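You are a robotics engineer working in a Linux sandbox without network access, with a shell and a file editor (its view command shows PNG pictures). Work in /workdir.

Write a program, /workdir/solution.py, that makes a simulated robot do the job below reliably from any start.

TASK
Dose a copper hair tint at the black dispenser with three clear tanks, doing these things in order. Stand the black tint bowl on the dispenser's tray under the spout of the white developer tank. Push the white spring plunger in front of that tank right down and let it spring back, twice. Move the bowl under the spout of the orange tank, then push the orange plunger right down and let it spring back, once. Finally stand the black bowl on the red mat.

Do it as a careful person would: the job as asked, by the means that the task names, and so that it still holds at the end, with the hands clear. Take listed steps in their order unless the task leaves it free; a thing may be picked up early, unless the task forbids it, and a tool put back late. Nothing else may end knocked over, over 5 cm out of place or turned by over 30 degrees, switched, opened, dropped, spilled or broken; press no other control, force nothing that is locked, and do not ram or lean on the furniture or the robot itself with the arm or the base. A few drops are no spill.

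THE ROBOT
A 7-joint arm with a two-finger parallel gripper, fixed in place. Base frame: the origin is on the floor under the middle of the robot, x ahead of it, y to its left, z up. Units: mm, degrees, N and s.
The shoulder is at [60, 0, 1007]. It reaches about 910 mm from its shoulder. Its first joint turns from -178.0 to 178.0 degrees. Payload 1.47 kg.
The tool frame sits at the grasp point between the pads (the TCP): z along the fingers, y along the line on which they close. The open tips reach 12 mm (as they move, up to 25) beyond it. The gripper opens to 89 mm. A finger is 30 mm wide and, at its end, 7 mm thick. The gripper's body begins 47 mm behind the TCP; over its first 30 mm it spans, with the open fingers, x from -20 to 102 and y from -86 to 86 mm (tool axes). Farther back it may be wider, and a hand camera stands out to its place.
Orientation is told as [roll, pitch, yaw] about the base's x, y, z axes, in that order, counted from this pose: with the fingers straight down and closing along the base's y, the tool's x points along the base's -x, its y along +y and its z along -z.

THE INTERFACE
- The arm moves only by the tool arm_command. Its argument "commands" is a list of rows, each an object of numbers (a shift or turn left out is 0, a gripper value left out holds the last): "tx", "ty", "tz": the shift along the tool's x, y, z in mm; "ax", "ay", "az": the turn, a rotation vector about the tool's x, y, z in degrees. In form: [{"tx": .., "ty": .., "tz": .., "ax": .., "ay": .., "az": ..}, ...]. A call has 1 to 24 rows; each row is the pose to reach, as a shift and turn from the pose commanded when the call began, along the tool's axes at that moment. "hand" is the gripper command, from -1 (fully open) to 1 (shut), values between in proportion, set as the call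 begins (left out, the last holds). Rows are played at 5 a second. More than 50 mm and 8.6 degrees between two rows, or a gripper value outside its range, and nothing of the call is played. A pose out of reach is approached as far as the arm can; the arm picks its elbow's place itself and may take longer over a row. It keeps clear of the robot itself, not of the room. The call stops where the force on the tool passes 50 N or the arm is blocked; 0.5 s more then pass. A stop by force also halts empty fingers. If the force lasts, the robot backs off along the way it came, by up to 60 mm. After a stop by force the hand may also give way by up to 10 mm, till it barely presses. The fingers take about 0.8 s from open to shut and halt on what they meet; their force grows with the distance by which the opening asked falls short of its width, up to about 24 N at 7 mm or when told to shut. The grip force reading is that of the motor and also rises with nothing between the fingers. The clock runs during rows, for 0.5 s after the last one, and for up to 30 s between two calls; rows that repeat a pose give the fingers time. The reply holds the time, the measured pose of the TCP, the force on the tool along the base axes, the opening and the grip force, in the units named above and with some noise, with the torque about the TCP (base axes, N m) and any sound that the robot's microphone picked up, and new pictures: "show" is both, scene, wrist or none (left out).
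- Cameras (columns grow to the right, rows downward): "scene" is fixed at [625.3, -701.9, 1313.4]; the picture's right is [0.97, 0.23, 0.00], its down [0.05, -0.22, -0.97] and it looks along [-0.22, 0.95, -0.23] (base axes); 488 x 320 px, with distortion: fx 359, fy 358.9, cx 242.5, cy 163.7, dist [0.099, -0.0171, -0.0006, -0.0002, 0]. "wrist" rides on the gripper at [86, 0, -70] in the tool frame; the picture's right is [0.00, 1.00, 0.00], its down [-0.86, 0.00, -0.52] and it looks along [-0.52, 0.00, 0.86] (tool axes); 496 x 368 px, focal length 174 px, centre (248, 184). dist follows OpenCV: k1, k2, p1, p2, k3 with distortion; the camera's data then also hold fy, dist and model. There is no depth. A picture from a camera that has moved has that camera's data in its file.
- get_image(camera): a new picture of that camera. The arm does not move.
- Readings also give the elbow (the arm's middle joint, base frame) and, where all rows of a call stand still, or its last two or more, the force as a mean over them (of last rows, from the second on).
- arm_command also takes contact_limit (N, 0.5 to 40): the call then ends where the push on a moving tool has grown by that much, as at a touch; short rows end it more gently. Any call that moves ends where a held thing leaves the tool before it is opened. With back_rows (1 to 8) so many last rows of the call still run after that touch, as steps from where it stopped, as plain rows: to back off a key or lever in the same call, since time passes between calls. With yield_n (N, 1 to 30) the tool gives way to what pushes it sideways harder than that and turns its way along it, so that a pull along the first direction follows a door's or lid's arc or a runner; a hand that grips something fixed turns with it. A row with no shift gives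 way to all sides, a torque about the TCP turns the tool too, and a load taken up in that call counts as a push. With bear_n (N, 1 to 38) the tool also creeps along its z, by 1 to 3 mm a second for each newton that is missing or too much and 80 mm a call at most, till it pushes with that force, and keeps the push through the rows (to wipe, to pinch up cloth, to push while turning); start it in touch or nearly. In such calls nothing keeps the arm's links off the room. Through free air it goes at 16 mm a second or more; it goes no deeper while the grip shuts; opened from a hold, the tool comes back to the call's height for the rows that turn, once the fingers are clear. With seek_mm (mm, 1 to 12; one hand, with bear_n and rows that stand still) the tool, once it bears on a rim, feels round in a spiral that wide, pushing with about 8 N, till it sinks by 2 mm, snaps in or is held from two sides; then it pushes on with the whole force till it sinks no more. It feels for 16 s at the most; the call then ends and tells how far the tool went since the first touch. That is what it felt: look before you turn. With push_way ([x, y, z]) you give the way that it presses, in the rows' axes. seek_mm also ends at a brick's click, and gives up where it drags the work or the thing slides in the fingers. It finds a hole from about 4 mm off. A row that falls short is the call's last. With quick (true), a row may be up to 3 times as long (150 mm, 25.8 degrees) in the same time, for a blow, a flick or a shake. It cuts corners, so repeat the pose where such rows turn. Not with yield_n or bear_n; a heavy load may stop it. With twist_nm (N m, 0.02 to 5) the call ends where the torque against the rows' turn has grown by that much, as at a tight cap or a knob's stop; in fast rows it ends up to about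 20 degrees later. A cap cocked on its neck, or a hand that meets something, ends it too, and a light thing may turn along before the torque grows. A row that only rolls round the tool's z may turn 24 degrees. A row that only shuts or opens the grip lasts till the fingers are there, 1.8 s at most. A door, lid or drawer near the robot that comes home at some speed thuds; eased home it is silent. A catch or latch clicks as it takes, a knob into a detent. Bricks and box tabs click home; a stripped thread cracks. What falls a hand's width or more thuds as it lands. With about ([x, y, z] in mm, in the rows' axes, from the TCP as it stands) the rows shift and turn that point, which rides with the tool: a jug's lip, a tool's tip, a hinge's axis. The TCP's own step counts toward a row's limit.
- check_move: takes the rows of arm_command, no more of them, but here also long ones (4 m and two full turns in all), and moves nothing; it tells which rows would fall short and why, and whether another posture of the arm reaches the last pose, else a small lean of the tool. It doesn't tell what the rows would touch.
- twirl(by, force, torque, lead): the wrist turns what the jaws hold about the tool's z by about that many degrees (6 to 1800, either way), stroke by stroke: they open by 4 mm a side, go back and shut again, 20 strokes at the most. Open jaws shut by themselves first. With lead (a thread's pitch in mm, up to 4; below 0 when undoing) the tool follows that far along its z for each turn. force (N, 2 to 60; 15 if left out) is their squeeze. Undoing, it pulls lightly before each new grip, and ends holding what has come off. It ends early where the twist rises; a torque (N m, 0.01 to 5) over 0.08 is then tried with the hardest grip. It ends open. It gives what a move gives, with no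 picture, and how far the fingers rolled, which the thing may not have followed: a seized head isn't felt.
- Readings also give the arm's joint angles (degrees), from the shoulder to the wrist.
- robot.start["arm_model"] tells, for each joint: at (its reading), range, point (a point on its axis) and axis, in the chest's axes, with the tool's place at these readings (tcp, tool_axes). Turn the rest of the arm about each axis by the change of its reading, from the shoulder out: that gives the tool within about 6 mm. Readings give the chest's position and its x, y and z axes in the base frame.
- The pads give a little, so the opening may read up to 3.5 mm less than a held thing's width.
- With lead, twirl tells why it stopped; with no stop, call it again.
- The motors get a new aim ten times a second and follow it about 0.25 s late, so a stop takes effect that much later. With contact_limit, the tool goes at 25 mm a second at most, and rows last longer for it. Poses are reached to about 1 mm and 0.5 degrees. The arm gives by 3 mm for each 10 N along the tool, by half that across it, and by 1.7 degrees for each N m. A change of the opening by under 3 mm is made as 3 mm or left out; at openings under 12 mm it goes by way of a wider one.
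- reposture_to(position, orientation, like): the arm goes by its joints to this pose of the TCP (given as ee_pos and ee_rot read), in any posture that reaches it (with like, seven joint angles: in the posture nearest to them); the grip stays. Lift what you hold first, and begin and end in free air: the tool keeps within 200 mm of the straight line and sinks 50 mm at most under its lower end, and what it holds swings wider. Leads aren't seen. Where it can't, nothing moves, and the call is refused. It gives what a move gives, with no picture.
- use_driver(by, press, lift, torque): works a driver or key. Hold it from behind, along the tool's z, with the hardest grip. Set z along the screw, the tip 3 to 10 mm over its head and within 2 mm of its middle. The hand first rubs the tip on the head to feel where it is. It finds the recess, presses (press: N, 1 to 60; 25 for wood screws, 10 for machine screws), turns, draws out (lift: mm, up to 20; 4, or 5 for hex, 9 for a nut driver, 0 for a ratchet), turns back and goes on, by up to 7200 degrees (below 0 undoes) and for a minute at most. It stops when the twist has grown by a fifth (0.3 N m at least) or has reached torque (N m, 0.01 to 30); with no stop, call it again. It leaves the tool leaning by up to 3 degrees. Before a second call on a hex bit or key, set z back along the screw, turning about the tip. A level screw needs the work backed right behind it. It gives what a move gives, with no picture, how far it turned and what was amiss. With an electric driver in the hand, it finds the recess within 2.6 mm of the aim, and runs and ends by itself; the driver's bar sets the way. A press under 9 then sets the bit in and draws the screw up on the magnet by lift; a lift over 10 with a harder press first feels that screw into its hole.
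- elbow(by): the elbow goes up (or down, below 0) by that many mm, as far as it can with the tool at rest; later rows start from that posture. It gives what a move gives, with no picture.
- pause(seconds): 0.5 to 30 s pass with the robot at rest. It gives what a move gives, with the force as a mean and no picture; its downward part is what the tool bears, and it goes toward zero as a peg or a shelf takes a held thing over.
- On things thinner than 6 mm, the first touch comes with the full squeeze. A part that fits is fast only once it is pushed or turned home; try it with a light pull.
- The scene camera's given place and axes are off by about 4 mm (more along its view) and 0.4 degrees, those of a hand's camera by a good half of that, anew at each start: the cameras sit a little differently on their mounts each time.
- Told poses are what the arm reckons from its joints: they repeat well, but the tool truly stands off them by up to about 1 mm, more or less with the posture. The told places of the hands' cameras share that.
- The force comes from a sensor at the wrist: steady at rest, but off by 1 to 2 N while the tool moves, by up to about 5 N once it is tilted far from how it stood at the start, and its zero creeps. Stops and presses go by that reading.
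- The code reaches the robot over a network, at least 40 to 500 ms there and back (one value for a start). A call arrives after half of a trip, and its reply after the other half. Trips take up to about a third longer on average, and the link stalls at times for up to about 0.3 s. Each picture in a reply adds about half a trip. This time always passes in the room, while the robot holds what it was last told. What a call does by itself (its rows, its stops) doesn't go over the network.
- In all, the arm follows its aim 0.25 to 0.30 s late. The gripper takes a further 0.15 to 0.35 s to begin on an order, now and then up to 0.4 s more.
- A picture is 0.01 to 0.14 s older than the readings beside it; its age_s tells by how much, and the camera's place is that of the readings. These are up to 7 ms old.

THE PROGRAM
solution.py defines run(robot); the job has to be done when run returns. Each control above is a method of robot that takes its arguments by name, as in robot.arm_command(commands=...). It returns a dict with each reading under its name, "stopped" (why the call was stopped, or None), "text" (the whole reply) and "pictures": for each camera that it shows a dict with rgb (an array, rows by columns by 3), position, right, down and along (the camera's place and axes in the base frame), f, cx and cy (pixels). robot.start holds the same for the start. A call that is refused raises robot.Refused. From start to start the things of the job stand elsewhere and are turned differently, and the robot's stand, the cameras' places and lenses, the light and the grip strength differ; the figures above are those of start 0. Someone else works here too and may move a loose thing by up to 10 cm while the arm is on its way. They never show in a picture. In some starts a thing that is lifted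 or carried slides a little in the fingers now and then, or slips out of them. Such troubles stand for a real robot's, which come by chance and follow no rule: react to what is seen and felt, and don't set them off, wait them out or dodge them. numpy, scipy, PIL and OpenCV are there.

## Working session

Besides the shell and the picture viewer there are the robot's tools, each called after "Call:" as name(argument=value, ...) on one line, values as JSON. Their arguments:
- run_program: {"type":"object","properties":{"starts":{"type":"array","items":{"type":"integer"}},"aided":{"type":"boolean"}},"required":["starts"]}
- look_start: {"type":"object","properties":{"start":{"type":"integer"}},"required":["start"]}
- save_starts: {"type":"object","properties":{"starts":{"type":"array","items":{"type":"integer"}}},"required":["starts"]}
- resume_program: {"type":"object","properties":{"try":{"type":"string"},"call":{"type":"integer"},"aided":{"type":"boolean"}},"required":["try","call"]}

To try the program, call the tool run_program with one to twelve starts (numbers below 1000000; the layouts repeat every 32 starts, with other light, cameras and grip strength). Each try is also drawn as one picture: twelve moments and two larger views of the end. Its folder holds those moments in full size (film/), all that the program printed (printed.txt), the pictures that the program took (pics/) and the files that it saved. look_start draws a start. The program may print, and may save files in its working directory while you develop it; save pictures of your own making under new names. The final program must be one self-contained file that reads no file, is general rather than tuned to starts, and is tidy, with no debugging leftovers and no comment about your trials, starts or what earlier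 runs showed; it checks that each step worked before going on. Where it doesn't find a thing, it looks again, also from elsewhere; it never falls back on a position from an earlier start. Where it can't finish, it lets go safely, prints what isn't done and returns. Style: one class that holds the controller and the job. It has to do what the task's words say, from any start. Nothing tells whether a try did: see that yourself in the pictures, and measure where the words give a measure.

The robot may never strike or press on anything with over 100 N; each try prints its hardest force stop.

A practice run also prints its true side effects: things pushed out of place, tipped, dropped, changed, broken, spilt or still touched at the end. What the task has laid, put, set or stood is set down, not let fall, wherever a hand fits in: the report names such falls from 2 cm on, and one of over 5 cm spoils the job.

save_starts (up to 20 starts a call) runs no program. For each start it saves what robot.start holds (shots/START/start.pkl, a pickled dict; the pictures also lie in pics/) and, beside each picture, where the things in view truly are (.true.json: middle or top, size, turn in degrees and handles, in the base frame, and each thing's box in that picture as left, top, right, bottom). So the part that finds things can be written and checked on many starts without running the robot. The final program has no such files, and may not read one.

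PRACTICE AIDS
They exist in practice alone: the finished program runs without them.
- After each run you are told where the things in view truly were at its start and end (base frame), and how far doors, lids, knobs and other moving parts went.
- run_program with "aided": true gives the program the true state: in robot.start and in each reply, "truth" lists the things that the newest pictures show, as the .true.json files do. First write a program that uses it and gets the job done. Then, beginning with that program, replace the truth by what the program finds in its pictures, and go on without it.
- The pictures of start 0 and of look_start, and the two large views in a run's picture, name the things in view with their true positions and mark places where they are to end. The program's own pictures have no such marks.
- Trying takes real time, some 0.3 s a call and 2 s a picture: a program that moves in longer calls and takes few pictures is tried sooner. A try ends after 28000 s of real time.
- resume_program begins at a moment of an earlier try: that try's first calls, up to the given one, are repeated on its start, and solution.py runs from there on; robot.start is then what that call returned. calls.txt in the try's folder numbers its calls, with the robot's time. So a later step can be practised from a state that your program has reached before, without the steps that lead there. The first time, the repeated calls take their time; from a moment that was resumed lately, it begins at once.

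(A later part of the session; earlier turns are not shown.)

Call:
run_program(starts=[1,3,5,9,12,24,25,27], aided=true)

```text
start 1: the program crashed; ended at 108 s after 50 calls; force stops 1, the hardest at 50 N; side effects: spilled 10 ml or g; dispenser developer was pressed out of turn; picture: runs/005_start1/film.png
truly, at the start (base frame, mm): tint bowl middle [372.0, -364.0, 905.0], turned 116.0 degrees; tray under the cream developer spout top [645.0, -375.0, 892.0], turned -90.0 degrees; cream developer pump middle [645.0, -375.0, 1113.0], slid to -0.0 (shut 0.0, open 22.0); tray under the copper tint spout top [645.0, -520.0, 892.0], turned -90.0 degrees; copper tint pump middle [645.0, -520.0, 1113.0], slid to -0.0 (shut 0.0, open 22.0); heat mat middle [409.0, -595.0, 883.0], turned -90.0 degrees
truly, at the end (base frame, mm): tint bowl middle [681.0, -376.0, 924.0], turned 78.0 degrees; tray under the cream developer spout top [646.0, -375.0, 892.0], turned -90.0 degrees; cream developer pump middle [646.0, -375.0, 1113.0], slid to -0.0 (shut 0.0, open 22.0); tray under the copper tint spout top [645.0, -520.0, 892.0], turned -90.0 degrees; copper tint pump middle [645.0, -520.0, 1113.0], slid to -0.0 (shut 0.0, open 22.0); heat mat middle [409.0, -595.0, 883.0], turned -90.0 degrees; brown tint pump middle [645.0, -665.0, 1113.0], slid to -0.0 (shut 0.0, open 22.0); tint dispenser middle [680.0, -520.0, 1072.0], turned -90.0 degrees; tint mixer head middle [653.0, -870.0, 1040.0], slid to -0.0 (shut 0.0, open 105.0); test strand tile middle [420.0, -780.0, 883.0], turned -90.0 degrees; tint mixer paddle middle [620.0, -870.0, 946.0], turned to -0.0 degrees (shut 0.0, open 360.0); hair colour box middle [843.0, -545.0, 1482.0],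 turned -88.0 degrees; hair colour box middle [845.0, -495.0, 1482.0], turned -90.0 degrees; hair colour box middle [850.0, -448.0, 1482.0], turned -91.0 degrees; hair colour box middle [848.0, -593.0, 1482.0], turned -89.0 degrees
truly, parts that move: cream developer pump slides from 0 (shut) to 22 (open) mm: -0 at the start, -0 to 16.5 on the way, -0 at the end; copper tint pump slides from 0 (shut) to 22 (open) mm: -0 at the start, -0 to 13.2 on the way, -0 at the end; brown tint pump slides from 0 (shut) to 22 (open) mm: -0 at the start, -0 to -0 on the way, -0 at the end; tinting chest first drawer slides from 0 (shut) to 376 (open) mm: 0 at the start, 0 to 0 on the way, 0 at the end; tint mixer paddle turns from 0 (shut) to 360 (open) degrees: -0 at the start, -0 to -0 on the way, -0 at the end; tint mixer head slides from 0 (shut) to 105 (open) mm: -0 at the start, -0 to -0 on the way, -0 at the end; tint mixer start button slides from 0 (shut) to 2 (open) mm: -0 at the start, -0 to -0 on the way, -0 at the end
03, 0.03] op 33.9 0.0  
      bowl 14.7 32.9 z 899.0 tab -102 tilt 12
  92.7 move       [128.2 -77.7 970.9] q [-62  27  18  98 -81  17 104] F [-0.3, 0.1, 0.1] [0.0, -0.02, 0.02] op 33.9 0.0  
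  94.2 move       [ 128.1 -143.4 1041.1] q [-72  13  22 110 -62  12  84] F [-0.3, 0.4, -0.2] [-0.06, -0.03, 0.0] op 33.9 0.1  
      bowl 14.7 32.9 z 899.0 tab -102 tilt 12
  96.2 move       [ 135.2 -115.2 1178.9] q [-76  13  34  92 -37  30  59] F [-0.4, 0.2, -0.1] [-0.03, -0.04, 0.02] op 0.0 22.8  
  98.0 move       [ 135.6   -5.3 1178.8] q [-56  33  29  64 -49  44  66] F [-0.2, 0.4, 0.1] [-0.03, -0.01, -0.01] op 0.0 22.6  
  99.2 move       [ 135.9   -5.  1155.2] q [-56  32  28  68 -50  41  68] F [-0.3, 0.3, -0.2] [-0.05, -0.03, 0.0] op 0.0 23.5  
 103.8 move       [ 134.9   -5.5 1132.7] q [-58  31  27  74 -56  35  76] F [-1.7, 1.0, 8.3] [-0.11, -0.05, -0.02] op 0.0 23.2 stopped in row 20: the force on the tool changed by as much as was asked; the commanded pose now lies on the row's line, as far along as the tool got ['heard: click']
[('cream developer pump', -0.0), ('copper tint pump', 13.2), ('brown tint pump', -0.0)]
 106.2 move       [ 137.1   -2.5 1149. ] q [-56  34  29  66 -51  43  68] F [-0.5, 0.1, -0.2] [-0.03, -0.05, 0.04] op 0.0 22.3  
clock: 106.2
ee_pos: [642.5, -512.1, 1149.0]
ee_rot: [-22.9, 46.9, 89.6]
wrist_force: [-0.5, 0.1, -0.2]
mean force: [-0.26, 0.26, -0.03]
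wrist_torque: [-0.03, -0.05, 0.04]
opening: 0.0
finger_force: 22.3
joint angles: [-56.3, 33.5, 28.7, 66.1, -50.7, 42.9, 67.5]
elbow: [192.1, -152.0, 1226.0]
joints allow a turn about the tool's z of: [110.0, -240.0]
chest position: [-0.0, 0.3, 1006.9]
chest axes: [[1.0, 0.0, 0.0], [0.0, 1.0, 0.0], [0.0, 0.0, 1.0]]
stops so far: 1, the hardest at 50 N
 108.0 move       [ 136.3 -113.9 1178.8] q [-73  13  31  92 -36  30  58] F [-0.3, 0.1, 0.1] [0.0, -0.01, 0.01] op 0.0 22.9  
Traceback (most recent call last):
  File "solution.py", line 368, in run
    Job(robot).run()
    ~~~~~~~~~~~~~~^^
  File "solution.py", line 364, in run
    self.carry(*b,np.array([220,-236,887.]))
    ~~~~~~~~~~^^^^^^^^^^^^^^^^^^^^^^^^^^^^^^
  File "solution.py", line 292, in carry
    pick,put,side,swing=options[k[0]]
                                ~^^^
TypeError: 'NoneType' object is not subscriptable

start 3: the program ran to its end; ended at 154 s after 63 calls; force stops 0; side effects: none; picture: runs/005_start3/film.png
truly, at the start (base frame, mm): tint bowl middle [452.0, -353.0, 905.0], turned -9.0 degrees; tray under the cream developer spout top [475.0, -595.0, 892.0], turned 180.0 degrees; cream developer pump middle [475.0, -595.0, 1113.0], slid to -0.0 (shut 0.0, open 22.0); tray under the copper tint spout top [330.0, -595.0, 892.0], turned 180.0 degrees; copper tint pump middle [330.0, -595.0, 1113.0], slid to -0.0 (shut 0.0, open 22.0); heat mat middle [255.0, -359.0, 883.0], turned 180.0 degrees; tint mixer head middle [-20.0, -603.0, 1040.0], slid to -0.0 (shut 0.0, open 105.0); brown tint pump middle [185.0, -595.0, 1113.0], slid to -0.0 (shut 0.0, open 22.0); tint brush middle [70.0, -280.0, 884.0], turned -177.0 degrees; tint mixer start button middle [-75.0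, -480.0, 906.0], slid to -0.0 (shut 0.0, open 2.0); test strand tile middle [70.0, -370.0, 883.0], turned 180.0 degrees; tint bowl middle [-205.0, -330.0, 905.0], turned 180.0 degrees; tint mixer paddle middle [-20.0, -570.0, 946.0], turned to -0.0 degrees (shut 0.0, open 360.0)
truly, at the end (base frame, mm): tint bowl middle [262.0, -373.0, 912.0], turned -61.0 degrees; tray under the cream developer spout top [475.0, -595.0, 892.0], turned 180.0 degrees; cream developer pump middle [475.0, -595.0, 1113.0], slid to -0.0 (shut 0.0, open 22.0); tray under the copper tint spout top [330.0, -595.0, 892.0], turned 180.0 degrees; copper tint pump middle [330.0, -595.0, 1113.0], slid to -0.0 (shut 0.0, open 22.0); heat mat middle [255.0, -359.0, 883.0], turned 180.0 degrees; tint brush middle [70.0, -280.0, 884.0], turned -177.0 degrees; test strand tile middle [70.0, -370.0, 883.0], turned 180.0 degrees; brown tint pump middle [185.0, -595.0, 1113.0], slid to -0.0 (shut 0.0, open 22.0); tinting chest first drawer middle [320.0, -468.0, 715.0], slid to 0.0 (shut 0.0, open 376.0); tint mixer start button middle [-75.0, -480.0, 906.0], slid to -0.0 (shut 0.0, open 2.0); tint mixer paddle middle [-20.0, -570.0, 946.0], turned to -0.0 degrees (shut 0.0, open 360.0); tint dispenser middle [330.0, -630.0, 1072.0], turned 180.0 degrees; tint mixer head middle [-20.0, -603.0, 1040.0], slid to -0.0 (shut 0.0, open 105.0); tint mixer middle [-20.0, -580.0, 1027.0], turned 180.0 degrees
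truly, parts that move: cream developer pump slides from 0 (shut) to 22 (open) mm: -0 at the start, -0 to -0 on the way, -0 at the end; copper tint pump slides from 0 (shut) to 22 (open) mm: -0 at the start, -0 to 14.9 on the way, -0 at the end; tint mixer head slides from 0 (shut) to 105 (open) mm: -0 at the start, -0 to -0 on the way, -0 at the end; brown tint pump slides from 0 (shut) to 22 (open) mm: -0 at the start, -0 to -0 on the way, -0 at the end; tint mixer start button slides from 0 (shut) to 2 (open) mm: -0 at the start, -0 to -0 on the way, -0 at the end; tint mixer paddle turns from 0 (shut) to 360 (open) degrees: -0 at the start, -0 to -0 on the way, -0 at the end; tinting chest first drawer slides from 0 (shut) to 376 (open) mm: 0 at the start, 0 to 0 on the way, 0 at the end; tinting chest second drawer slides from 0 (shut) to 376 (open) mm: 0 at the start, 0 to 0 on the way, 0 at the end
hest position: [0.1, 0.3, 1007.0]
chest axes: [[1.0, 0.0, 0.0], [0.0, 1.0, 0.0], [0.0, 0.0, 1.0]]
 120.8 move       [ 139.1 -116.3 1179. ] q [-26  10 -16  85 -47  86 113] F [-0.9, 0.6, 0.2] [-0.05, -0.1, 0.13] op 0.0 22.9  
plan (35, np.int64(35), 1, 48) (0.77, array([-66.,   5.,  26., 110., -55.,  76., 132.]), array([-59., -28.,  28., 140., -38.,  76., 131.]), 2)
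 124.8 repost     [ 156.6 -144.1 1042.2] q [-62   5  22 110 -54  76 132] F [-0.5, 0.6, 0.2] [-0.06, -0.09, 0.11] op 0.0 22.5  
      wanted [-66   5  26 110 -55  76 132]
 127.4 move       [ 156.6 -144.  1042.1] q [-61   5  22 110 -54  76 132] F [-0.7, 0.7, 0.3] [-0.07, -0.1, 0.13] op 34.0 0.0  
      bowl 149.3 -1.1 z 892.0 tab -151 tilt 0
slope 18
 129.4 move       [157.8 -75.6 970.7] q [-63  17  17 106 -62  68 138] F [-0.7, 0.6, 0.3] [-0.06, -0.1, 0.13] op 34.0 0.1  
      bowl 149.3 -1.1 z 892.0 tab -151 tilt 0
 132.5 move       [179.1 -48.3 942.4] q [-67  21  17 106 -66  64 139] F [-0.6, 0.6, 0.0] [-0.09, -0.07, 0.12] op 34.0 0.0  
      bowl 149.3 -1.1 z 892.0 tab -151 tilt 0
 135.3 move       [178.9 -48.4 942.5] q [-67  21  17 106 -66  64 139] F [-0.6, 0.8, 0.2] [-0.06, -0.07, 0.13] op 8.4 28.0  
      bowl 148.5 -1.0 z 894.5 tab -150 tilt 2
 137.6 move       [179.  -48.5 949.5] q [-67  20  17 106 -66  64 138] F [-0.7, 0.7, -0.6] [-0.07, -0.05, 0.13] op 8.4 27.9  
      bowl 148.5 -1.0 z 901.0 tab -150 tilt 2
 142.5 move       [ 250.2 -283.9  949.8] q [-59 -22  24 150 -49  63 144] F [-0.7, 0.7, -0.5] [-0.07, -0.07, 0.13] op 8.4 27.4  
      bowl 220.3 -236.1 z 902.0 tab -151 tilt 2
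 144.3 move       [ 250.1 -283.7  949.8] q [-59 -22  24 150 -49  63 144] F [-0.7, 0.7, -0.5] [-0.07, -0.06, 0.13] op 8.4 27.8  
      bowl 220.3 -236.1 z 902.0 tab -151 tilt 2
 147.2 move       [ 250.4 -283.8  937. ] q [-60 -20  24 151 -50  62 146] F [-0.9, 0.9, 0.8] [-0.04, -0.11, 0.15] op 8.4 28.2 stopped in row 9: the force on the tool changed by as much as was asked; the commanded pose now lies on the row's line, as far along as the tool got 
 149.8 move       [ 250.4 -283.8  937. ] q [-60 -20  24 151 -50  62 146] F [-0.7, 0.6, 0.3] [-0.05, -0.1, 0.13] op 34.4 0.0  
      bowl 220.3 -235.1 z 887.0 tab -151 tilt 0
 151.9 move       [ 227.3 -310.6  966.6] q [-56 -23  27 148 -44  68 144] F [-0.7, 0.7, -0.1] [-0.1, -0.08, 0.13] op 34.4 0.1  
 153.8 move       [ 227.8 -311.  1036.8] q [-54 -29  24 141 -40  76 134] F [-0.5, 0.5, 0.1] [-0.06, -0.07, 0.1] op 34.4 0.1  
      bowl 220.3 -235.1 z 887.0 tab -151 tilt 0

start 5: the program ran to its end; ended at 137 s after 59 calls; force stops 0; side effects: none; picture: runs/005_start5/film.png
truly, at the start (base frame, mm): tint bowl middle [257.0, -324.0, 905.0], turned -86.0 degrees; tray under the cream developer spout top [495.0, -325.0, 892.0], turned -90.0 degrees; cream developer pump middle [495.0, -325.0, 1113.0], slid to -0.0 (shut 0.0, open 22.0); tray under the copper tint spout top [495.0, -470.0, 892.0], turned -90.0 degrees; copper tint pump middle [495.0, -470.0, 1113.0], slid to -0.0 (shut 0.0, open 22.0); heat mat middle [259.0, -545.0, 883.0], turned -90.0 degrees
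truly, at the end (base frame, mm): tint bowl middle [251.0, -556.0, 912.0], turned -127.0 degrees; tray under the cream developer spout top [495.0, -325.0, 892.0], turned -90.0 degrees; tray under the copper tint spout top [495.0, -470.0, 892.0], turned -90.0 degrees; copper tint pump middle [495.0, -470.0, 1113.0], slid to -0.0 (shut 0.0, open 22.0); heat mat middle [259.0, -545.0, 883.0], turned -90.0 degrees; test strand tile middle [270.0, -730.0, 883.0], turned -90.0 degrees; tint brush middle [179.0, -730.0, 884.0], turned -87.0 degrees; brown tint pump middle [495.0, -615.0, 1113.0], slid to -0.0 (shut 0.0, open 22.0); tinting chest first drawer middle [368.0, -480.0, 715.0], slid to 0.0 (shut 0.0, open 376.0); tint dispenser middle [530.0, -470.0, 1072.0], turned -90.0 degrees; tint mixer paddle middle [470.0, -820.0, 946.0], turned to -0.0 degrees (shut 0.0, open 360.0); tint mixer start button middle [380.0, -875.0, 906.0], slid to -0.0 (shut 0.0, open 2.0); tint mixer head middle [503.0, -820.0, 1040.0], slid to -0.0 (shut 0.0, open 105.0)
truly, parts that move: cream developer pump slides from 0 (shut) to 22 (open) mm: -0 at the start, -0 to 16.5 on the way, -0 at the end; copper tint pump slides from 0 (shut) to 22 (open) mm: -0 at the start, -0 to -0 on the way, -0 at the end; brown tint pump slides from 0 (shut) to 22 (open) mm: -0 at the start, -0 to -0 on the way, -0 at the end; tinting chest first drawer slides from 0 (shut) to 376 (open) mm: 0 at the start, 0 to 0 on the way, 0 at the end; tint mixer paddle turns from 0 (shut) to 360 (open) degrees: -0 at the start, -0 to -0 on the way, -0 at the end; tint mixer head slides from 0 (shut) to 105 (open) mm: -0 at the start, -0 to -0 on the way, -0 at the end; tint mixer start button slides from 0 (shut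) to 2 (open) mm: -0 at the start, -0 to -0 on the way, -0 at the end
tool's z of: [290.0, -70.0]
chest position: [0.0, -0.3, 1007.0]
chest axes: [[1.0, 0.0, 0.0], [0.0, 1.0, 0.0], [0.0, 0.0, 1.0]]
plan (-35, np.int64(-50), -1, 48) (0.65, array([  60.,  -47., -110.,   80.,    6.,   87., -118.]), array([  42.,  -46., -112.,   80.,    8.,   90., -122.]), 2)
 108.9 repost     [ 136.8 -144.3 1042.6] q [  59  -49 -107   79    4   88 -116] F [-0.1, -0.2, 0.4] [-0.03, -0.03, -0.09] op 0.0 20.8  
      wanted [  60  -47 -110   80    6   87 -118]
 111.5 move       [ 137.1 -144.5 1042.6] q [  59  -49 -107   79    3   88 -116] F [0.1, -0.1, 0.6] [-0.05, -0.01, -0.09] op 34.0 0.0  
      bowl 144.3 -2.9 z 892.0 tab 66 tilt 0
slope 18
 113.5 move       [136.4 -77.1 970.6] q [  66  -55 -110   84    0   74 -117] F [-0.2, 0.3, 0.4] [-0.06, -0.05, -0.14] op 34.0 0.1  
      bowl 144.3 -2.9 z 892.0 tab 66 tilt 0
 116.4 move       [114.2 -50.8 942.2] q [  67  -56 -110   90   -1   68 -117] F [-0.1, 0.3, -0.1] [-0.03, -0.1, -0.14] op 34.0 0.0  
      bowl 144.3 -2.9 z 892.0 tab 66 tilt 0
 119.3 move       [114.3 -50.9 942.3] q [  67  -56 -110   90   -1   68 -117] F [-0.1, 0.4, -0.1] [-0.01, -0.06, -0.12] op 7.7 28.0  
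      bowl 142.0 -2.6 z 894.0 tab 69 tilt 3
 121.4 move       [114.8 -50.6 949.2] q [  68  -55 -111   89    0   68 -117] F [0.0, 0.2, -0.6] [-0.01, -0.04, -0.12] op 7.7 27.7  
      bowl 143.0 -2.6 z 901.0 tab 69 tilt 3
 125.9 move       [ 179.  -275.3  949.2] q [  38  -51 -108   96    2   74 -124] F [0.0, 0.2, -0.4] [-0.02, -0.01, -0.1] op 7.7 27.7  
      bowl 218.9 -236.2 z 901.0 tab 54 tilt 3
 127.7 move       [ 178.8 -275.   949.2] q [  38  -51 -108   96    2   74 -124] F [0.0, 0.2, -0.6] [-0.01, -0.03, -0.1] op 7.7 28.2  
      bowl 217.9 -236.2 z 901.0 tab 54 tilt 3
 130.4 move       [ 178.5 -274.9  937.3] q [  38  -51 -110   96    2   72 -125] F [0.2, 0.1, 0.8] [-0.02, -0.04, -0.1] op 7.7 28.1 stopped in row 9: the force on the tool changed by as much as was asked; the commanded pose now lies on the row's line, as far along as the tool got 
 133.1 move       [ 178.4 -274.9  937.3] q [  38  -51 -110   97    2   72 -125] F [0.1, 0.1, 0.1] [-0.03, -0.05, -0.09] op 33.7 0.0  
      bowl 219.0 -235.0 z 887.0 tab 53 tilt 0
 135.0 move       [ 193.4 -306.1  966.5] q [  38  -52 -110   89    2   80 -124] F [0.1, -0.2, 0.1] [0.0, -0.04, -0.06] op 33.7 0.1  
 136.7 move       [ 193.3 -305.2 1036.5] q [  39  -48 -107   82    4   87 -121] F [0.3, 0.2, 0.1] [-0.04, -0.04, -0.1] op 33.7 0.1  
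      bowl 219.0 -235.0 z 887.0 tab 53 tilt 0

start 9: the program ran to its end; ended at 161 s after 62 calls; force stops 0; side effects: none; picture: runs/005_start9/film.png
truly, at the start (base frame, mm): tint bowl middle [299.0, 210.0, 905.0], turned 114.0 degrees; tray under the cream developer spout top [509.0, 403.0, 892.0], turned -45.0 degrees; cream developer pump middle [509.0, 403.0, 1113.0], slid to -0.0 (shut 0.0, open 22.0); tray under the copper tint spout top [612.0, 301.0, 892.0], turned -45.0 degrees; copper tint pump middle [612.0, 301.0, 1113.0], slid to -0.0 (shut 0.0, open 22.0); heat mat middle [498.0, 81.0, 883.0], turned -45.0 degrees
truly, at the end (base frame, mm): tint bowl middle [499.0, 97.0, 912.0], turned 87.0 degrees; tray under the cream developer spout top [509.0, 403.0, 892.0], turned -45.0 degrees; cream developer pump middle [509.0, 403.0, 1113.0], slid to -0.0 (shut 0.0, open 22.0); tray under the copper tint spout top [612.0, 301.0, 892.0], turned -45.0 degrees; copper tint pump middle [612.0, 301.0, 1113.0], slid to -0.0 (shut 0.0, open 22.0); heat mat middle [498.0, 81.0, 883.0], turned -45.0 degrees; test strand tile middle [636.0, -42.0, 883.0], turned -45.0 degrees; tint brush middle [572.0, -106.0, 884.0], turned -42.0 degrees; brown tint pump middle [714.0, 198.0, 1113.0], slid to -0.0 (shut 0.0, open 22.0); tinting chest first drawer middle [529.0, 204.0, 715.0], slid to 0.0 (shut 0.0, open 376.0); tint dispenser middle [636.0, 326.0, 1072.0], turned -45.0 degrees; tint mixer paddle middle [841.0, 36.0, 946.0], turned to -0.0 degrees (shut 0.0, open 360.0); tint mixer head middle [865.0, 59.0, 1040.0], slid to -0.0 (shut 0.0, open 105.0); tint mixer middle [849.0, 43.0, 1027.0], turned -45.0 degrees
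truly, parts that move: cream developer pump slides from 0 (shut) to 22 (open) mm: -0 at the start, -0 to 14.9 on the way, -0 at the end; copper tint pump slides from 0 (shut) to 22 (open) mm: -0 at the start, -0 to 15.1 on the way, -0 at the end; brown tint pump slides from 0 (shut) to 22 (open) mm: -0 at the start, -0 to -0 on the way, -0 at the end; tinting chest first drawer slides from 0 (shut) to 376 (open) mm: 0 at the start, 0 to 0 on the way, 0 at the end; tint mixer head slides from 0 (shut) to 105 (open) mm: -0 at the start, -0 to -0 on the way, -0 at the end; tinting chest second drawer slides from 0 (shut) to 376 (open) mm: 0 at the start, 0 to 0 on the way, 0 at the end; tint mixer paddle turns from 0 (shut) to 360 (open) degrees: -0 at the start, -0 to -0 on the way, -0 at the end
64.,  -11.,  -54.,  124.,   47.,   59., -122.]), array([  44.,  -27.,  -57.,  131.,   29.,   72., -126.]), 2)
 129.8 repost     [ 147.9 -127.8 1127.3] q [  20   -7  -13  112   49   70 -116] F [0.2, -0.1, -0.4] [0.05, 0.02, 0.03] op 0.0 22.8  
      wanted [  21   -7  -14  112   49   69 -117]
 131.6 repost     [ 135.9 -144.4 1041.5] q [  62  -11  -52  124   48   60 -123] F [0.6, -0.6, -0.3] [0.08, 0.06, 0.09] op 0.0 22.5  
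      wanted [  64  -11  -54  124   47   59 -122]
 134.5 move       [ 135.9 -144.3 1041.8] q [  61  -11  -52  124   48   60 -123] F [0.5, -0.5, -0.5] [0.1, 0.05, 0.08] op 33.9 0.0  
      bowl 143.5 -3.9 z 892.0 tab -139 tilt 0
slope 18
 136.5 move       [135.9 -77.8 971. ] q [  61   12  -52  118   70   64 -138] F [0.3, 0.0, -0.5] [0.05, 0.02, 0.04] op 33.9 0.0  
      bowl 143.5 -3.9 z 892.0 tab -139 tilt 0
 139.5 move       [114.4 -51.9 943.6] q [  60   18  -49  117   76   62 -140] F [0.7, -0.4, -0.3] [0.06, 0.06, 0.09] op 33.9 0.0  
      bowl 143.5 -3.9 z 892.0 tab -139 tilt 0
 142.3 move       [114.1 -51.3 942.7] q [  60   18  -49  116   76   62 -140] F [0.4, -0.1, -0.5] [0.04, 0.08, 0.06] op 8.0 27.6  
      bowl 141.8 -2.8 z 894.0 tab -137 tilt 3
 144.5 move       [114.1 -51.3 950.5] q [  61   17  -49  116   75   62 -139] F [0.4, -0.5, -1.1] [0.07, 0.08, 0.06] op 8.0 27.8  
      bowl 141.8 -2.8 z 901.5 tab -137 tilt 3
 149.3 move       [ 190.9 -283.5  950.5] q [  48  -19  -59  140   40   61 -141] F [0.5, -0.2, -0.9] [0.02, 0.09, 0.06] op 8.0 27.9  
      bowl 218.8 -235.5 z 902.0 tab -137 tilt 3
 151.2 move       [ 190.8 -283.5  950.5] q [  48  -19  -59  140   40   61 -141] F [0.6, -0.1, -0.8] [0.0, 0.1, 0.07] op 8.0 28.0  
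      bowl 218.8 -235.5 z 901.5 tab -137 tilt 3
 154.0 move       [ 190.9 -283.7  937.7] q [  49  -17  -61  141   42   60 -144] F [0.1, -0.4, 0.3] [0.05, 0.06, 0.04] op 8.0 28.2 stopped in row 9: the force on the tool changed by as much as was asked; the commanded pose now lies on the row's line, as far along as the tool got 
 156.7 move       [ 190.9 -283.7  937.7] q [  49  -17  -61  141   42   60 -144] F [0.4, -0.4, -0.4] [0.07, 0.05, 0.06] op 33.9 0.0  
      bowl 219.4 -234.9 z 887.0 tab -138 tilt 0
 159.0 move       [ 212.7 -311.1  966.4] q [  44  -20  -61  138   36   66 -141] F [0.3, -0.3, -0.5] [0.06, 0.04, 0.05] op 33.9 0.0  
 160.8 move       [ 212.  -310.9 1036.6] q [  40  -26  -54  132   31   72 -130] F [0.7, 0.2, -0.4] [0.01, 0.07, 0.09] op 33.9 0.1  
      bowl 219.4 -234.9 z 887.0 tab -138 tilt 0

start 12: the program crashed; ended at 109 s after 46 calls; force stops 0; side effects: spilled 10 ml or g; picture: runs/005_start12/film.png
truly, at the start (base frame, mm): tint bowl middle [667.0, -86.0, 905.0], turned 16.0 degrees; tray under the cream developer spout top [827.0, -226.0, 892.0], turned -135.0 degrees; cream developer pump middle [827.0, -226.0, 1113.0], slid to -0.0 (shut 0.0, open 22.0); tray under the copper tint spout top [725.0, -329.0, 892.0], turned -135.0 degrees; copper tint pump middle [725.0, -329.0, 1113.0], slid to -0.0 (shut 0.0, open 22.0); heat mat middle [505.0, -215.0, 883.0], turned -135.0 degrees; brown tint pump middle [622.0, -431.0, 1113.0], slid to -0.0 (shut 0.0, open 22.0); tint brush middle [318.0, -289.0, 884.0], turned -132.0 degrees; test strand tile middle [382.0, -353.0, 883.0], turned -135.0 degrees
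truly, at the end (base frame, mm): tint bowl middle [878.0, -221.0, 917.0], turned 29.0 degrees; tray under the cream developer spout top [829.0, -227.0, 892.0], turned -135.0 degrees; cream developer pump middle [829.0, -227.0, 1113.0], slid to -0.0 (shut 0.0, open 22.0); tray under the copper tint spout top [726.0, -329.0, 892.0], turned -135.0 degrees; copper tint pump middle [726.0, -329.0, 1113.0], slid to -0.0 (shut 0.0, open 22.0); heat mat middle [505.0, -215.0, 883.0], turned -135.0 degrees; brown tint pump middle [623.0, -431.0, 1113.0], slid to -0.0 (shut 0.0, open 22.0); tint dispenser middle [751.0, -354.0, 1072.0], turned -135.0 degrees; tint mixer head middle [483.0, -582.0, 1040.0], slid to -0.0 (shut 0.0, open 105.0); test strand tile middle [382.0, -353.0, 883.0], turned -135.0 degrees; tint mixer paddle middle [460.0, -559.0, 946.0], turned to -0.0 degrees (shut 0.0, open 360.0); hair colour box middle [848.0, -487.0, 1482.0], turned -133.0 degrees; tint mixer middle [467.0, -566.0, 1027.0], turned -135.0 degrees; hair colour box middle [884.0, -453.0, 1482.0], turned -135.0 degrees; hair colour box middle [817.0, -524.0, 1482.0], turned -134.0 degrees; hair colour box middle [921.0, -422.0, 1482.0], turned -136.0 degrees
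truly, parts that move: cream developer pump slides from 0 (shut) to 22 (open) mm: -0 at the start, -0 to 12.4 on the way, -0 at the end; copper tint pump slides from 0 (shut) to 22 (open) mm: -0 at the start, -0 to 14.2 on the way, -0 at the end; brown tint pump slides from 0 (shut) to 22 (open) mm: -0 at the start, -0 to -0 on the way, -0 at the end; tinting chest first drawer slides from 0 (shut) to 376 (open) mm: 0 at the start, 0 to 0 on the way, 0 at the end; tint mixer head slides from 0 (shut) to 105 (open) mm: -0 at the start, -0 to -0 on the way, -0 at the end; tinting chest second drawer slides from 0 (shut) to 376 (open) mm: 0 at the start, 0 to 0 on the way, 0 at the end; tint mixer paddle turns from 0 (shut) to 360 (open) degrees: -0 at the start, -0 to -0 on the way, -0 at the end
lt 0
  96.9 move       [ 154.  -109.1 1178.4] q [-32   7  -3  92  49  54 -90] F [0.1, 0.7, 1.3] [-0.1, 0.18, -0.1] op 0.0 20.2  
clock: 96.9
ee_pos: [641.2, -258.0, 1178.4]
ee_rot: [22.7, 47.4, -134.3]
wrist_force: [0.1, 0.7, 1.3]
wrist_torque: [-0.1, 0.18, -0.1]
opening: 0.0
finger_force: 20.2
joint angles: [-31.7, 6.8, -2.9, 92.5, 48.8, 53.9, -90.5]
elbow: [131.8, -47.8, 1291.9]
joints allow a turn about the tool's z of: [260.0, -80.0]
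chest position: [0.0, 0.0, 1006.8]
chest axes: [[1.0, 0.0, 0.0], [0.0, 1.0, 0.0], [0.0, 0.0, 1.0]]
  98.9 move       [ 153.7   -4.3 1178.6] q [-35  31  -4  60  48  61 -86] F [-0.1, 0.6, 1.6] [-0.09, 0.2, -0.09] op 0.0 20.5  
 100.1 move       [ 153.8   -3.7 1154.7] q [-35  30  -3  65  49  58 -89] F [0.0, 0.7, 1.5] [-0.11, 0.2, -0.12] op 0.0 20.5  
 104.7 move       [ 154.    -4.6 1131.9] q [-35  28  -2  71  51  54 -94] F [-2.0, 0.8, 10.4] [-0.07, 0.17, -0.09] op 0.0 19.9 stopped in row 19: the force on the tool changed by as much as was asked; the commanded pose now lies on the row's line, as far along as the tool got ['heard: click']
[('cream developer pump', -0.0), ('copper tint pump', 14.2), ('brown tint pump', -0.0)]
 107.1 move       [ 153.3   -2.5 1149.8] q [-35  31  -3  64  48  59 -88] F [0.1, 0.6, 1.3] [-0.09, 0.18, -0.1] op 0.0 20.1  
clock: 107.1
ee_pos: [717.1, -332.9, 1149.8]
ee_rot: [22.5, 46.9, -134.8]
wrist_force: [0.1, 0.6, 1.3]
mean force: [-0.01, 0.48, 1.24]
wrist_torque: [-0.09, 0.18, -0.1]
opening: 0.0
finger_force: 20.1
joint angles: [-34.7, 30.7, -2.9, 63.6, 47.6, 59.1, -87.7]
elbow: [218.9, -113.0, 1232.2]
joints allow a turn about the tool's z of: [260.0, -90.0]
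chest position: [0.0, 0.0, 1006.8]
chest axes: [[1.0, 0.0, 0.0], [0.0, 1.0, 0.0], [0.0, 0.0, 1.0]]
 109.2 move       [ 153.8 -113.8 1179.1] q [-32   5  -2  94  49  53 -91] F [0.2, 0.5, 1.3] [-0.08, 0.19, -0.08] op 0.0 20.6  
Traceback (most recent call last):
  File "solution.py", line 368, in run
    Job(robot).run()
    ~~~~~~~~~~~~~~^^
  File "solution.py", line 364, in run
    self.carry(*b,np.array([220,-236,887.]))
    ~~~~~~~~~~^^^^^^^^^^^^^^^^^^^^^^^^^^^^^^
  File "solution.py", line 292, in carry
    pick,put,side,swing=options[k[0]]
                                ~^^^
TypeError: 'NoneType' object is not subscriptable

start 24: the program ran to its end; ended at 156 s after 57 calls; force stops 0; side effects: none; picture: runs/005_start24/film.png
truly, at the start (base frame, mm): tint bowl middle [540.0, -414.0, 905.0], turned 66.0 degrees; tray under the cream developer spout top [525.0, -645.0, 892.0], turned 180.0 degrees; cream developer pump middle [525.0, -645.0, 1113.0], slid to -0.0 (shut 0.0, open 22.0); tray under the copper tint spout top [380.0, -645.0, 892.0], turned 180.0 degrees; copper tint pump middle [380.0, -645.0, 1113.0], slid to -0.0 (shut 0.0, open 22.0); heat mat middle [305.0, -409.0, 883.0], turned 180.0 degrees; tint brush middle [120.0, -329.0, 884.0], turned -177.0 degrees; brown tint pump middle [235.0, -645.0, 1113.0], slid to -0.0 (shut 0.0, open 22.0)
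truly, at the end (base frame, mm): tint bowl middle [315.0, -396.0, 912.0], turned 56.0 degrees; tray under the cream developer spout top [525.0, -646.0, 892.0], turned 180.0 degrees; cream developer pump middle [525.0, -646.0, 1113.0], slid to -0.0 (shut 0.0, open 22.0); tray under the copper tint spout top [380.0, -645.0, 892.0], turned 180.0 degrees; copper tint pump middle [380.0, -645.0, 1113.0], slid to -0.0 (shut 0.0, open 22.0); heat mat middle [305.0, -409.0, 883.0], turned -180.0 degrees; test strand tile middle [120.0, -420.0, 883.0], turned 180.0 degrees; tint brush middle [120.0, -329.0, 884.0], turned -177.0 degrees; brown tint pump middle [235.0, -645.0, 1113.0], slid to -0.0 (shut 0.0, open 22.0); tint mixer paddle middle [30.0, -620.0, 946.0], turned to -0.0 degrees (shut 0.0, open 360.0); tint mixer head middle [30.0, -653.0, 1040.0], slid to -0.0 (shut 0.0, open 105.0); tinting chest first drawer middle [370.0, -518.0, 715.0], slid to 0.0 (shut 0.0, open 376.0); tint mixer middle [30.0, -630.0, 1027.0], turned 180.0 degrees; tint dispenser middle [380.0, -680.0, 1072.0], turned 180.0 degrees; tint bowl middle [-155.0, -380.0, 905.0], turned 180.0 degrees
truly, parts that move: cream developer pump slides from 0 (shut) to 22 (open) mm: -0 at the start, -0 to 14 on the way, -0 at the end; copper tint pump slides from 0 (shut) to 22 (open) mm: -0 at the start, -0 to 14.3 on the way, -0 at the end; brown tint pump slides from 0 (shut) to 22 (open) mm: -0 at the start, -0 to -0 on the way, -0 at the end; tinting chest first drawer slides from 0 (shut) to 376 (open) mm: 0 at the start, 0 to 0 on the way, 0 at the end; tinting chest second drawer slides from 0 (shut) to 376 (open) mm: 0 at the start, 0 to 0 on the way, 0 at the end; tint mixer head slides from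 0 (shut) to 105 (open) mm: -0 at the start, -0 to -0 on the way, -0 at the end; tint mixer paddle turns from 0 (shut) to 360 (open) degrees: -0 at the start, -0 to -0 on the way, -0 at the end
, 0.0], [0.0, 0.0, 1.0]]
 121.9 move       [ 153.4 -114.  1177.2] q [-39  -2 -27 104  44  40 -82] F [0.4, 0.5, -0.2] [-0.06, 0.0, -0.06] op 0.0 21.5  
plan (-17, np.int64(13), -1, 50) (0.91, array([ -32.,   -2.,  -31.,  123.,   66.,   27., -106.]), array([ -46.,  -27.,  -35.,  140.,   43.,   59., -122.]), 2)
 124.2 repost     [ 161.9 -142.4 1040.7] q [ -37   -2  -26  123   67   27 -107] F [0.2, 0.0, 0.2] [0.02, 0.03, 0.0] op 0.0 21.1  
      wanted [ -32   -2  -31  123   66   27 -106]
 127.0 move       [ 161.8 -142.2 1041. ] q [ -37   -2  -26  123   66   27 -107] F [0.2, -0.1, 0.2] [0.02, 0.02, 0.0] op 34.0 0.0  
      bowl 144.8 -5.1 z 892.0 tab -67 tilt 0
slope 18
 129.2 move       [161.6 -79.1 969.8] q [ -38   17  -32  112   84   35 -123] F [0.1, 0.1, 0.0] [-0.01, 0.0, -0.01] op 34.0 0.0  
      bowl 144.8 -5.1 z 892.0 tab -67 tilt 0
 132.4 move       [131.2 -60.8 942.6] q [ -39   25  -29  106   90   35 -125] F [-0.1, -0.1, 0.1] [0.01, -0.01, 0.02] op 34.0 0.1  
      bowl 144.8 -5.1 z 892.0 tab -67 tilt 0
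 135.6 move       [131.4 -60.9 942.8] q [ -39   25  -29  106   90   35 -125] F [-0.2, -0.2, 0.2] [0.0, -0.03, 0.01] op 8.4 28.1  
      bowl 143.7 -5.9 z 893.5 tab -66 tilt 3
 138.0 move       [131.1 -61.1 949.3] q [ -38   24  -30  106   88   35 -123] F [0.1, 0.0, -0.9] [0.02, -0.03, 0.0] op 8.4 27.6  
      bowl 143.7 -6.9 z 899.5 tab -66 tilt 3
 143.2 move       [ 236.2 -291.4  950.8] q [ -40  -17  -36  146   59   48 -138] F [0.0, 0.1, -0.9] [0.03, -0.01, 0.0] op 7.6 28.0  
      bowl 219.4 -237.6 z 900.0 tab -34 tilt 3
 145.2 move       [ 236.  -291.3  950.8] q [ -40  -17  -36  146   59   48 -138] F [0.1, -0.1, -0.8] [0.04, 0.0, 0.02] op 7.6 27.8  
      bowl 218.4 -237.6 z 900.0 tab -34 tilt 3
 148.1 move       [ 236.2 -291.3  939.2] q [ -39  -15  -37  147   61   48 -141] F [0.0, -0.1, 0.7] [0.01, 0.0, 0.01] op 7.6 27.4 stopped in row 9: the force on the tool changed by as much as was asked; the commanded pose now lies on the row's line, as far along as the tool got 
 151.0 move       [ 236.2 -291.3  939.2] q [ -39  -15  -37  147   61   48 -141] F [-0.1, 0.0, 0.0] [0.0, -0.03, 0.01] op 33.5 0.1  
      bowl 218.4 -236.6 z 887.0 tab -34 tilt 0
 153.1 move       [ 271.5 -291.3  965.5] q [ -44  -21  -38  146   52   52 -136] F [0.3, 0.0, -0.2] [0.0, 0.0, 0.0] op 33.5 0.1  
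 155.1 move       [ 271.1 -290.6 1035.4] q [ -47  -28  -34  142   44   57 -124] F [-0.2, -0.1, 0.0] [0.01, -0.03, 0.02] op 33.5 0.0  
      bowl 218.4 -236.6 z 887.0 tab -34 tilt 0

start 25: the program ran to its end; ended at 154 s after 59 calls; force stops 0; side effects: none; picture: runs/005_start25/film.png
truly, at the start (base frame, mm): tint bowl middle [433.0, -331.0, 905.0], turned -45.0 degrees; tray under the cream developer spout top [651.0, -92.0, 892.0], turned -45.0 degrees; cream developer pump middle [651.0, -92.0, 1113.0], slid to -0.0 (shut 0.0, open 22.0); tray under the copper tint spout top [753.0, -194.0, 892.0], turned -45.0 degrees; copper tint pump middle [753.0, -194.0, 1113.0], slid to -0.0 (shut 0.0, open 22.0); heat mat middle [639.0, -414.0, 883.0], turned -45.0 degrees
truly, at the end (base frame, mm): tint bowl middle [646.0, -426.0, 912.0], turned -58.0 degrees; tray under the cream developer spout top [651.0, -92.0, 892.0], turned -45.0 degrees; cream developer pump middle [651.0, -92.0, 1113.0], slid to -0.0 (shut 0.0, open 22.0); tray under the copper tint spout top [753.0, -194.0, 892.0], turned -45.0 degrees; copper tint pump middle [753.0, -194.0, 1113.0], slid to -0.0 (shut 0.0, open 22.0); heat mat middle [639.0, -414.0, 883.0], turned -45.0 degrees; test strand tile middle [778.0, -537.0, 883.0], turned -45.0 degrees; tint brush middle [714.0, -601.0, 884.0], turned -42.0 degrees; brown tint pump middle [856.0, -297.0, 1113.0], slid to -0.0 (shut 0.0, open 22.0); tinting chest first drawer middle [671.0, -291.0, 715.0], slid to 0.0 (shut 0.0, open 376.0); tint dispenser middle [778.0, -169.0, 1072.0], turned -45.0 degrees; tint mixer paddle middle [983.0, -459.0, 946.0], turned to -0.0 degrees (shut 0.0, open 360.0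); tint mixer start button middle [958.0, -562.0, 906.0], slid to -0.0 (shut 0.0, open 2.0); tint mixer head middle [1006.0, -436.0, 1040.0], slid to -0.0 (shut 0.0, open 105.0); tint mixer middle [990.0, -452.0, 1027.0], turned -45.0 degrees
truly, parts that move: cream developer pump slides from 0 (shut) to 22 (open) mm: -0 at the start, -0 to 13.8 on the way, -0 at the end; copper tint pump slides from 0 (shut) to 22 (open) mm: -0 at the start, -0 to 14 on the way, -0 at the end; brown tint pump slides from 0 (shut) to 22 (open) mm: -0 at the start, -0 to -0 on the way, -0 at the end; tinting chest first drawer slides from 0 (shut) to 376 (open) mm: 0 at the start, 0 to 0 on the way, 0 at the end; tinting chest second drawer slides from 0 (shut) to 376 (open) mm: 0 at the start, 0 to 0 on the way, 0 at the end; tint mixer paddle turns from 0 (shut) to 360 (open) degrees: -0 at the start, -0 to -0 on the way, -0 at the end; tint mixer head slides from 0 (shut) to 105 (open) mm: -0 at the start, -0 to -0 on the way, -0 at the end; tint mixer start button slides from 0 (shut) to 2 (open) mm: -0 at the start, -0 to -0 on the way, -0 at the end
 of: [210.0, -160.0]
chest position: [0.1, -0.2, 1006.9]
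chest axes: [[1.0, 0.0, 0.0], [0.0, 1.0, 0.0], [0.0, 0.0, 1.0]]
 120.3 move       [ 139.1 -116.  1178.3] q [-15   9 -17  91  43  44 -36] F [-0.3, -0.3, 0.0] [0.03, -0.01, 0.06] op 0.0 21.1  
plan (35, np.int64(20), 1, 48) (1.0, array([-65.,  17.,  38., 105.,  43.,  25., -49.]), array([-75.,  21.,  34., 100.,  40.,  24., -46.]), 2)
 124.3 repost     [ 153.4 -144.1 1042.4] q [-64  16  36 105  44  25 -49] F [-0.1, -0.3, 0.0] [0.02, 0.0, 0.06] op 0.0 20.6  
      wanted [-65  17  38 105  43  25 -49]
 127.0 move       [ 153.1 -143.8 1042.2] q [-64  16  36 105  44  25 -49] F [-0.1, -0.2, 0.3] [0.01, 0.04, 0.05] op 34.0 0.0  
      bowl 145.9 -3.5 z 892.0 tab 90 tilt 0
slope 18
 129.0 move       [153.3 -77.9 971.4] q [-56  27  38 105  46  13 -51] F [-0.1, -0.4, 0.2] [0.03, 0.02, 0.08] op 34.0 0.1  
      bowl 145.9 -3.5 z 892.0 tab 90 tilt 0
 132.1 move       [175.2 -51.1 942.9] q [-50  34  34  98  42  10 -48] F [-0.3, -0.3, -0.3] [0.02, -0.05, 0.05] op 34.0 0.0  
      bowl 145.9 -3.5 z 892.0 tab 90 tilt 0
 134.9 move       [175.1 -51.  942.7] q [-50  34  34  99  42  10 -48] F [0.0, -0.3, -0.2] [-0.02, 0.0, 0.05] op 8.2 28.1  
      bowl 144.5 -3.5 z 894.0 tab 90 tilt 3
 137.1 move       [175.1 -51.  949.8] q [-49  34  34  98  41  11 -47] F [-0.3, -0.4, -1.3] [0.0, -0.07, 0.07] op 8.2 28.2  
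      bowl 144.5 -3.5 z 901.0 tab 90 tilt 3
 141.9 move       [ 236.1 -289.8  948.8] q [-69  34  32  97  46  17 -55] F [0.0, -0.3, -1.0] [-0.02, 0.02, 0.05] op 8.2 27.6  
      bowl 218.5 -236.1 z 900.0 tab 76 tilt 3
 143.8 move       [ 236.1 -289.8  948.9] q [-69  34  32  97  46  17 -55] F [0.0, -0.1, -0.9] [-0.04, 0.01, 0.04] op 8.2 27.9  
      bowl 218.5 -236.1 z 900.0 tab 76 tilt 3
 146.7 move       [ 236.1 -290.1  936.9] q [-69  35  33  97  46  16 -56] F [0.3, -0.4, 0.4] [0.01, 0.08, 0.06] op 8.2 27.7 stopped in row 9: the force on the tool changed by as much as was asked; the commanded pose now lies on the row's line, as far along as the tool got 
 149.3 move       [ 236.5 -289.3  937. ] q [-69  35  33  97  46  16 -56] F [0.1, -0.2, -0.2] [0.01, 0.01, 0.05] op 34.3 0.0  
      bowl 218.4 -236.3 z 887.0 tab 77 tilt 0
 151.4 move       [ 208.4 -309.9  966.4] q [-74  27  34 103  49  19 -58] F [-0.2, -0.3, -0.2] [0.02, -0.02, 0.06] op 34.3 0.1  
 153.3 move       [ 209.  -309.4 1036.9] q [-72  21  30  99  43  27 -47] F [-0.4, -0.1, -0.3] [0.0, -0.06, 0.04] op 34.3 0.0  
      bowl 218.4 -236.3 z 887.0 tab 77 tilt 0

start 27: the program ran to its end; ended at 143 s after 60 calls; force stops 0; side effects: none; picture: runs/005_start27/film.png
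truly, at the start (base frame, mm): tint bowl middle [421.0, -269.0, 905.0], turned 123.0 degrees; tray under the cream developer spout top [645.0, -275.0, 892.0], turned -90.0 degrees; cream developer pump middle [645.0, -275.0, 1113.0], slid to -0.0 (shut 0.0, open 22.0); tray under the copper tint spout top [645.0, -420.0, 892.0], turned -90.0 degrees; copper tint pump middle [645.0, -420.0, 1113.0], slid to -0.0 (shut 0.0, open 22.0); heat mat middle [409.0, -495.0, 883.0], turned -90.0 degrees
truly, at the end (base frame, mm): tint bowl middle [413.0, -481.0, 912.0], turned 78.0 degrees; tray under the cream developer spout top [645.0, -275.0, 892.0], turned -90.0 degrees; cream developer pump middle [645.0, -275.0, 1113.0], slid to -0.0 (shut 0.0, open 22.0); tray under the copper tint spout top [645.0, -420.0, 892.0], turned -90.0 degrees; copper tint pump middle [645.0, -420.0, 1113.0], slid to -0.0 (shut 0.0, open 22.0); heat mat middle [409.0, -495.0, 883.0], turned -90.0 degrees; test strand tile middle [420.0, -680.0, 883.0], turned -90.0 degrees; tint brush middle [329.0, -680.0, 884.0], turned -87.0 degrees; brown tint pump middle [645.0, -565.0, 1113.0], slid to -0.0 (shut 0.0, open 22.0); tinting chest first drawer middle [518.0, -430.0, 715.0], slid to 0.0 (shut 0.0, open 376.0); tint dispenser middle [680.0, -420.0, 1072.0], turned -90.0 degrees; tint mixer paddle middle [620.0, -770.0, 946.0], turned to -0.0 degrees (shut 0.0, open 360.0); tint mixer start button middle [530.0, -825.0, 906.0], slid to -0.0 (shut 0.0, open 2.0); tint mixer head middle [653.0, -770.0, 1040.0], slid to -0.0 (shut 0.0, open 105.0)
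truly, parts that move: cream developer pump slides from 0 (shut) to 22 (open) mm: -0 at the start, -0 to 15.8 on the way, -0 at the end; copper tint pump slides from 0 (shut) to 22 (open) mm: -0 at the start, -0 to -0 on the way, -0 at the end; brown tint pump slides from 0 (shut) to 22 (open) mm: -0 at the start, -0 to -0 on the way, -0 at the end; tinting chest first drawer slides from 0 (shut) to 376 (open) mm: 0 at the start, 0 to 0 on the way, 0 at the end; tint mixer paddle turns from 0 (shut) to 360 (open) degrees: -0 at the start, -0 to -0 on the way, -0 at the end; tint mixer head slides from 0 (shut) to 105 (open) mm: -0 at the start, -0 to -0 on the way, -0 at the end; tinting chest second drawer slides from 0 (shut) to 376 (open) mm: 0 at the start, 0 to 0 on the way, 0 at the end; tint mixer start button slides from 0 (shut) to 2 (open) mm: -0 at the start, -0 to -0 on the way, -0 at the end
ool's z of: [270.0, -80.0]
chest position: [-0.1, -0.0, 1007.1]
chest axes: [[1.0, 0.0, 0.0], [0.0, 1.0, 0.0], [0.0, 0.0, 1.0]]
plan (-35, np.int64(-50), -1, 48) (0.87, array([ -76.,   31.,   22.,   77.,   39.,   84., -126.]), array([ -91.,   19.,   15.,   93.,   44.,   85., -134.]), 2)
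 114.8 repost     [ 137.4 -143.1 1042.4] q [ -76   31   22   77   39   84 -126] F [0.6, -0.2, -0.1] [-0.07, 0.03, -0.04] op 0.0 21.0  
      wanted [ -76   31   22   77   39   84 -126]
 118.2 move       [ 138.2 -144.8 1042.2] q [ -76   31   22   77   39   84 -126] F [0.9, 0.2, 0.0] [-0.13, 0.06, -0.05] op 34.1 0.1  
      bowl 145.0 -4.2 z 892.0 tab -87 tilt 0
slope 18
 120.0 move       [137.1 -79.8 971. ] q [ -69   40   22   74   38   74 -128] F [0.7, -0.2, 0.5] [-0.12, 0.08, -0.04] op 34.1 0.0  
      bowl 145.0 -4.2 z 892.0 tab -87 tilt 0
 122.8 move       [114.7 -52.8 942.9] q [ -67   41   23   77   39   68 -129] F [0.3, 0.0, 0.1] [-0.11, 0.03, -0.08] op 34.1 0.0  
      bowl 145.0 -4.2 z 892.0 tab -87 tilt 0
 125.5 move       [114.8 -52.9 942.8] q [ -67   41   23   78   39   68 -129] F [0.5, 0.0, 0.3] [-0.1, 0.09, -0.05] op 8.4 27.0  
      bowl 144.0 -4.2 z 893.0 tab -87 tilt 2
 127.6 move       [114.7 -52.9 949.5] q [ -67   41   23   77   39   68 -128] F [0.7, 0.2, -0.6] [-0.1, 0.08, -0.08] op 8.4 28.3  
      bowl 144.0 -4.2 z 900.0 tab -87 tilt 2
 132.1 move       [ 179.3 -275.4  949.3] q [ -87   22   15  103   48   72 -143] F [0.9, 0.1, -0.5] [-0.1, 0.12, -0.09] op 8.4 28.0  
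      bowl 220.7 -236.1 z 900.0 tab -102 tilt 3
 133.8 move       [ 179.3 -275.4  949.1] q [ -87   22   15  103   48   72 -143] F [0.8, -0.1, -0.6] [-0.08, 0.1, -0.08] op 8.4 27.7  
      bowl 220.7 -236.1 z 900.0 tab -102 tilt 3
 136.5 move       [ 179.1 -275.1  937.7] q [ -87   23   15  104   48   71 -144] F [0.7, -0.2, 0.8] [-0.1, 0.06, -0.07] op 8.4 28.0 stopped in row 9: the force on the tool changed by as much as was asked; the commanded pose now lies on the row's line, as far along as the tool got 
 139.0 move       [ 179.1 -275.1  937.7] q [ -87   23   15  104   48   71 -144] F [0.8, 0.0, -0.2] [-0.1, 0.04, -0.09] op 34.1 0.0  
      bowl 220.7 -235.1 z 887.0 tab -102 tilt 0
 140.9 move       [ 192.7 -306.6  967.2] q [ -89   21   13  100   46   77 -142] F [0.7, -0.1, 0.3] [-0.09, 0.09, -0.08] op 34.1 0.1  
 142.5 move       [ 193.5 -306.2 1037.1] q [ -89   18   13   94   45   84 -136] F [1.0, 0.1, 0.0] [-0.12, 0.07, -0.09] op 34.1 0.0  
      bowl 220.7 -235.1 z 887.0 tab -102 tilt 0
```

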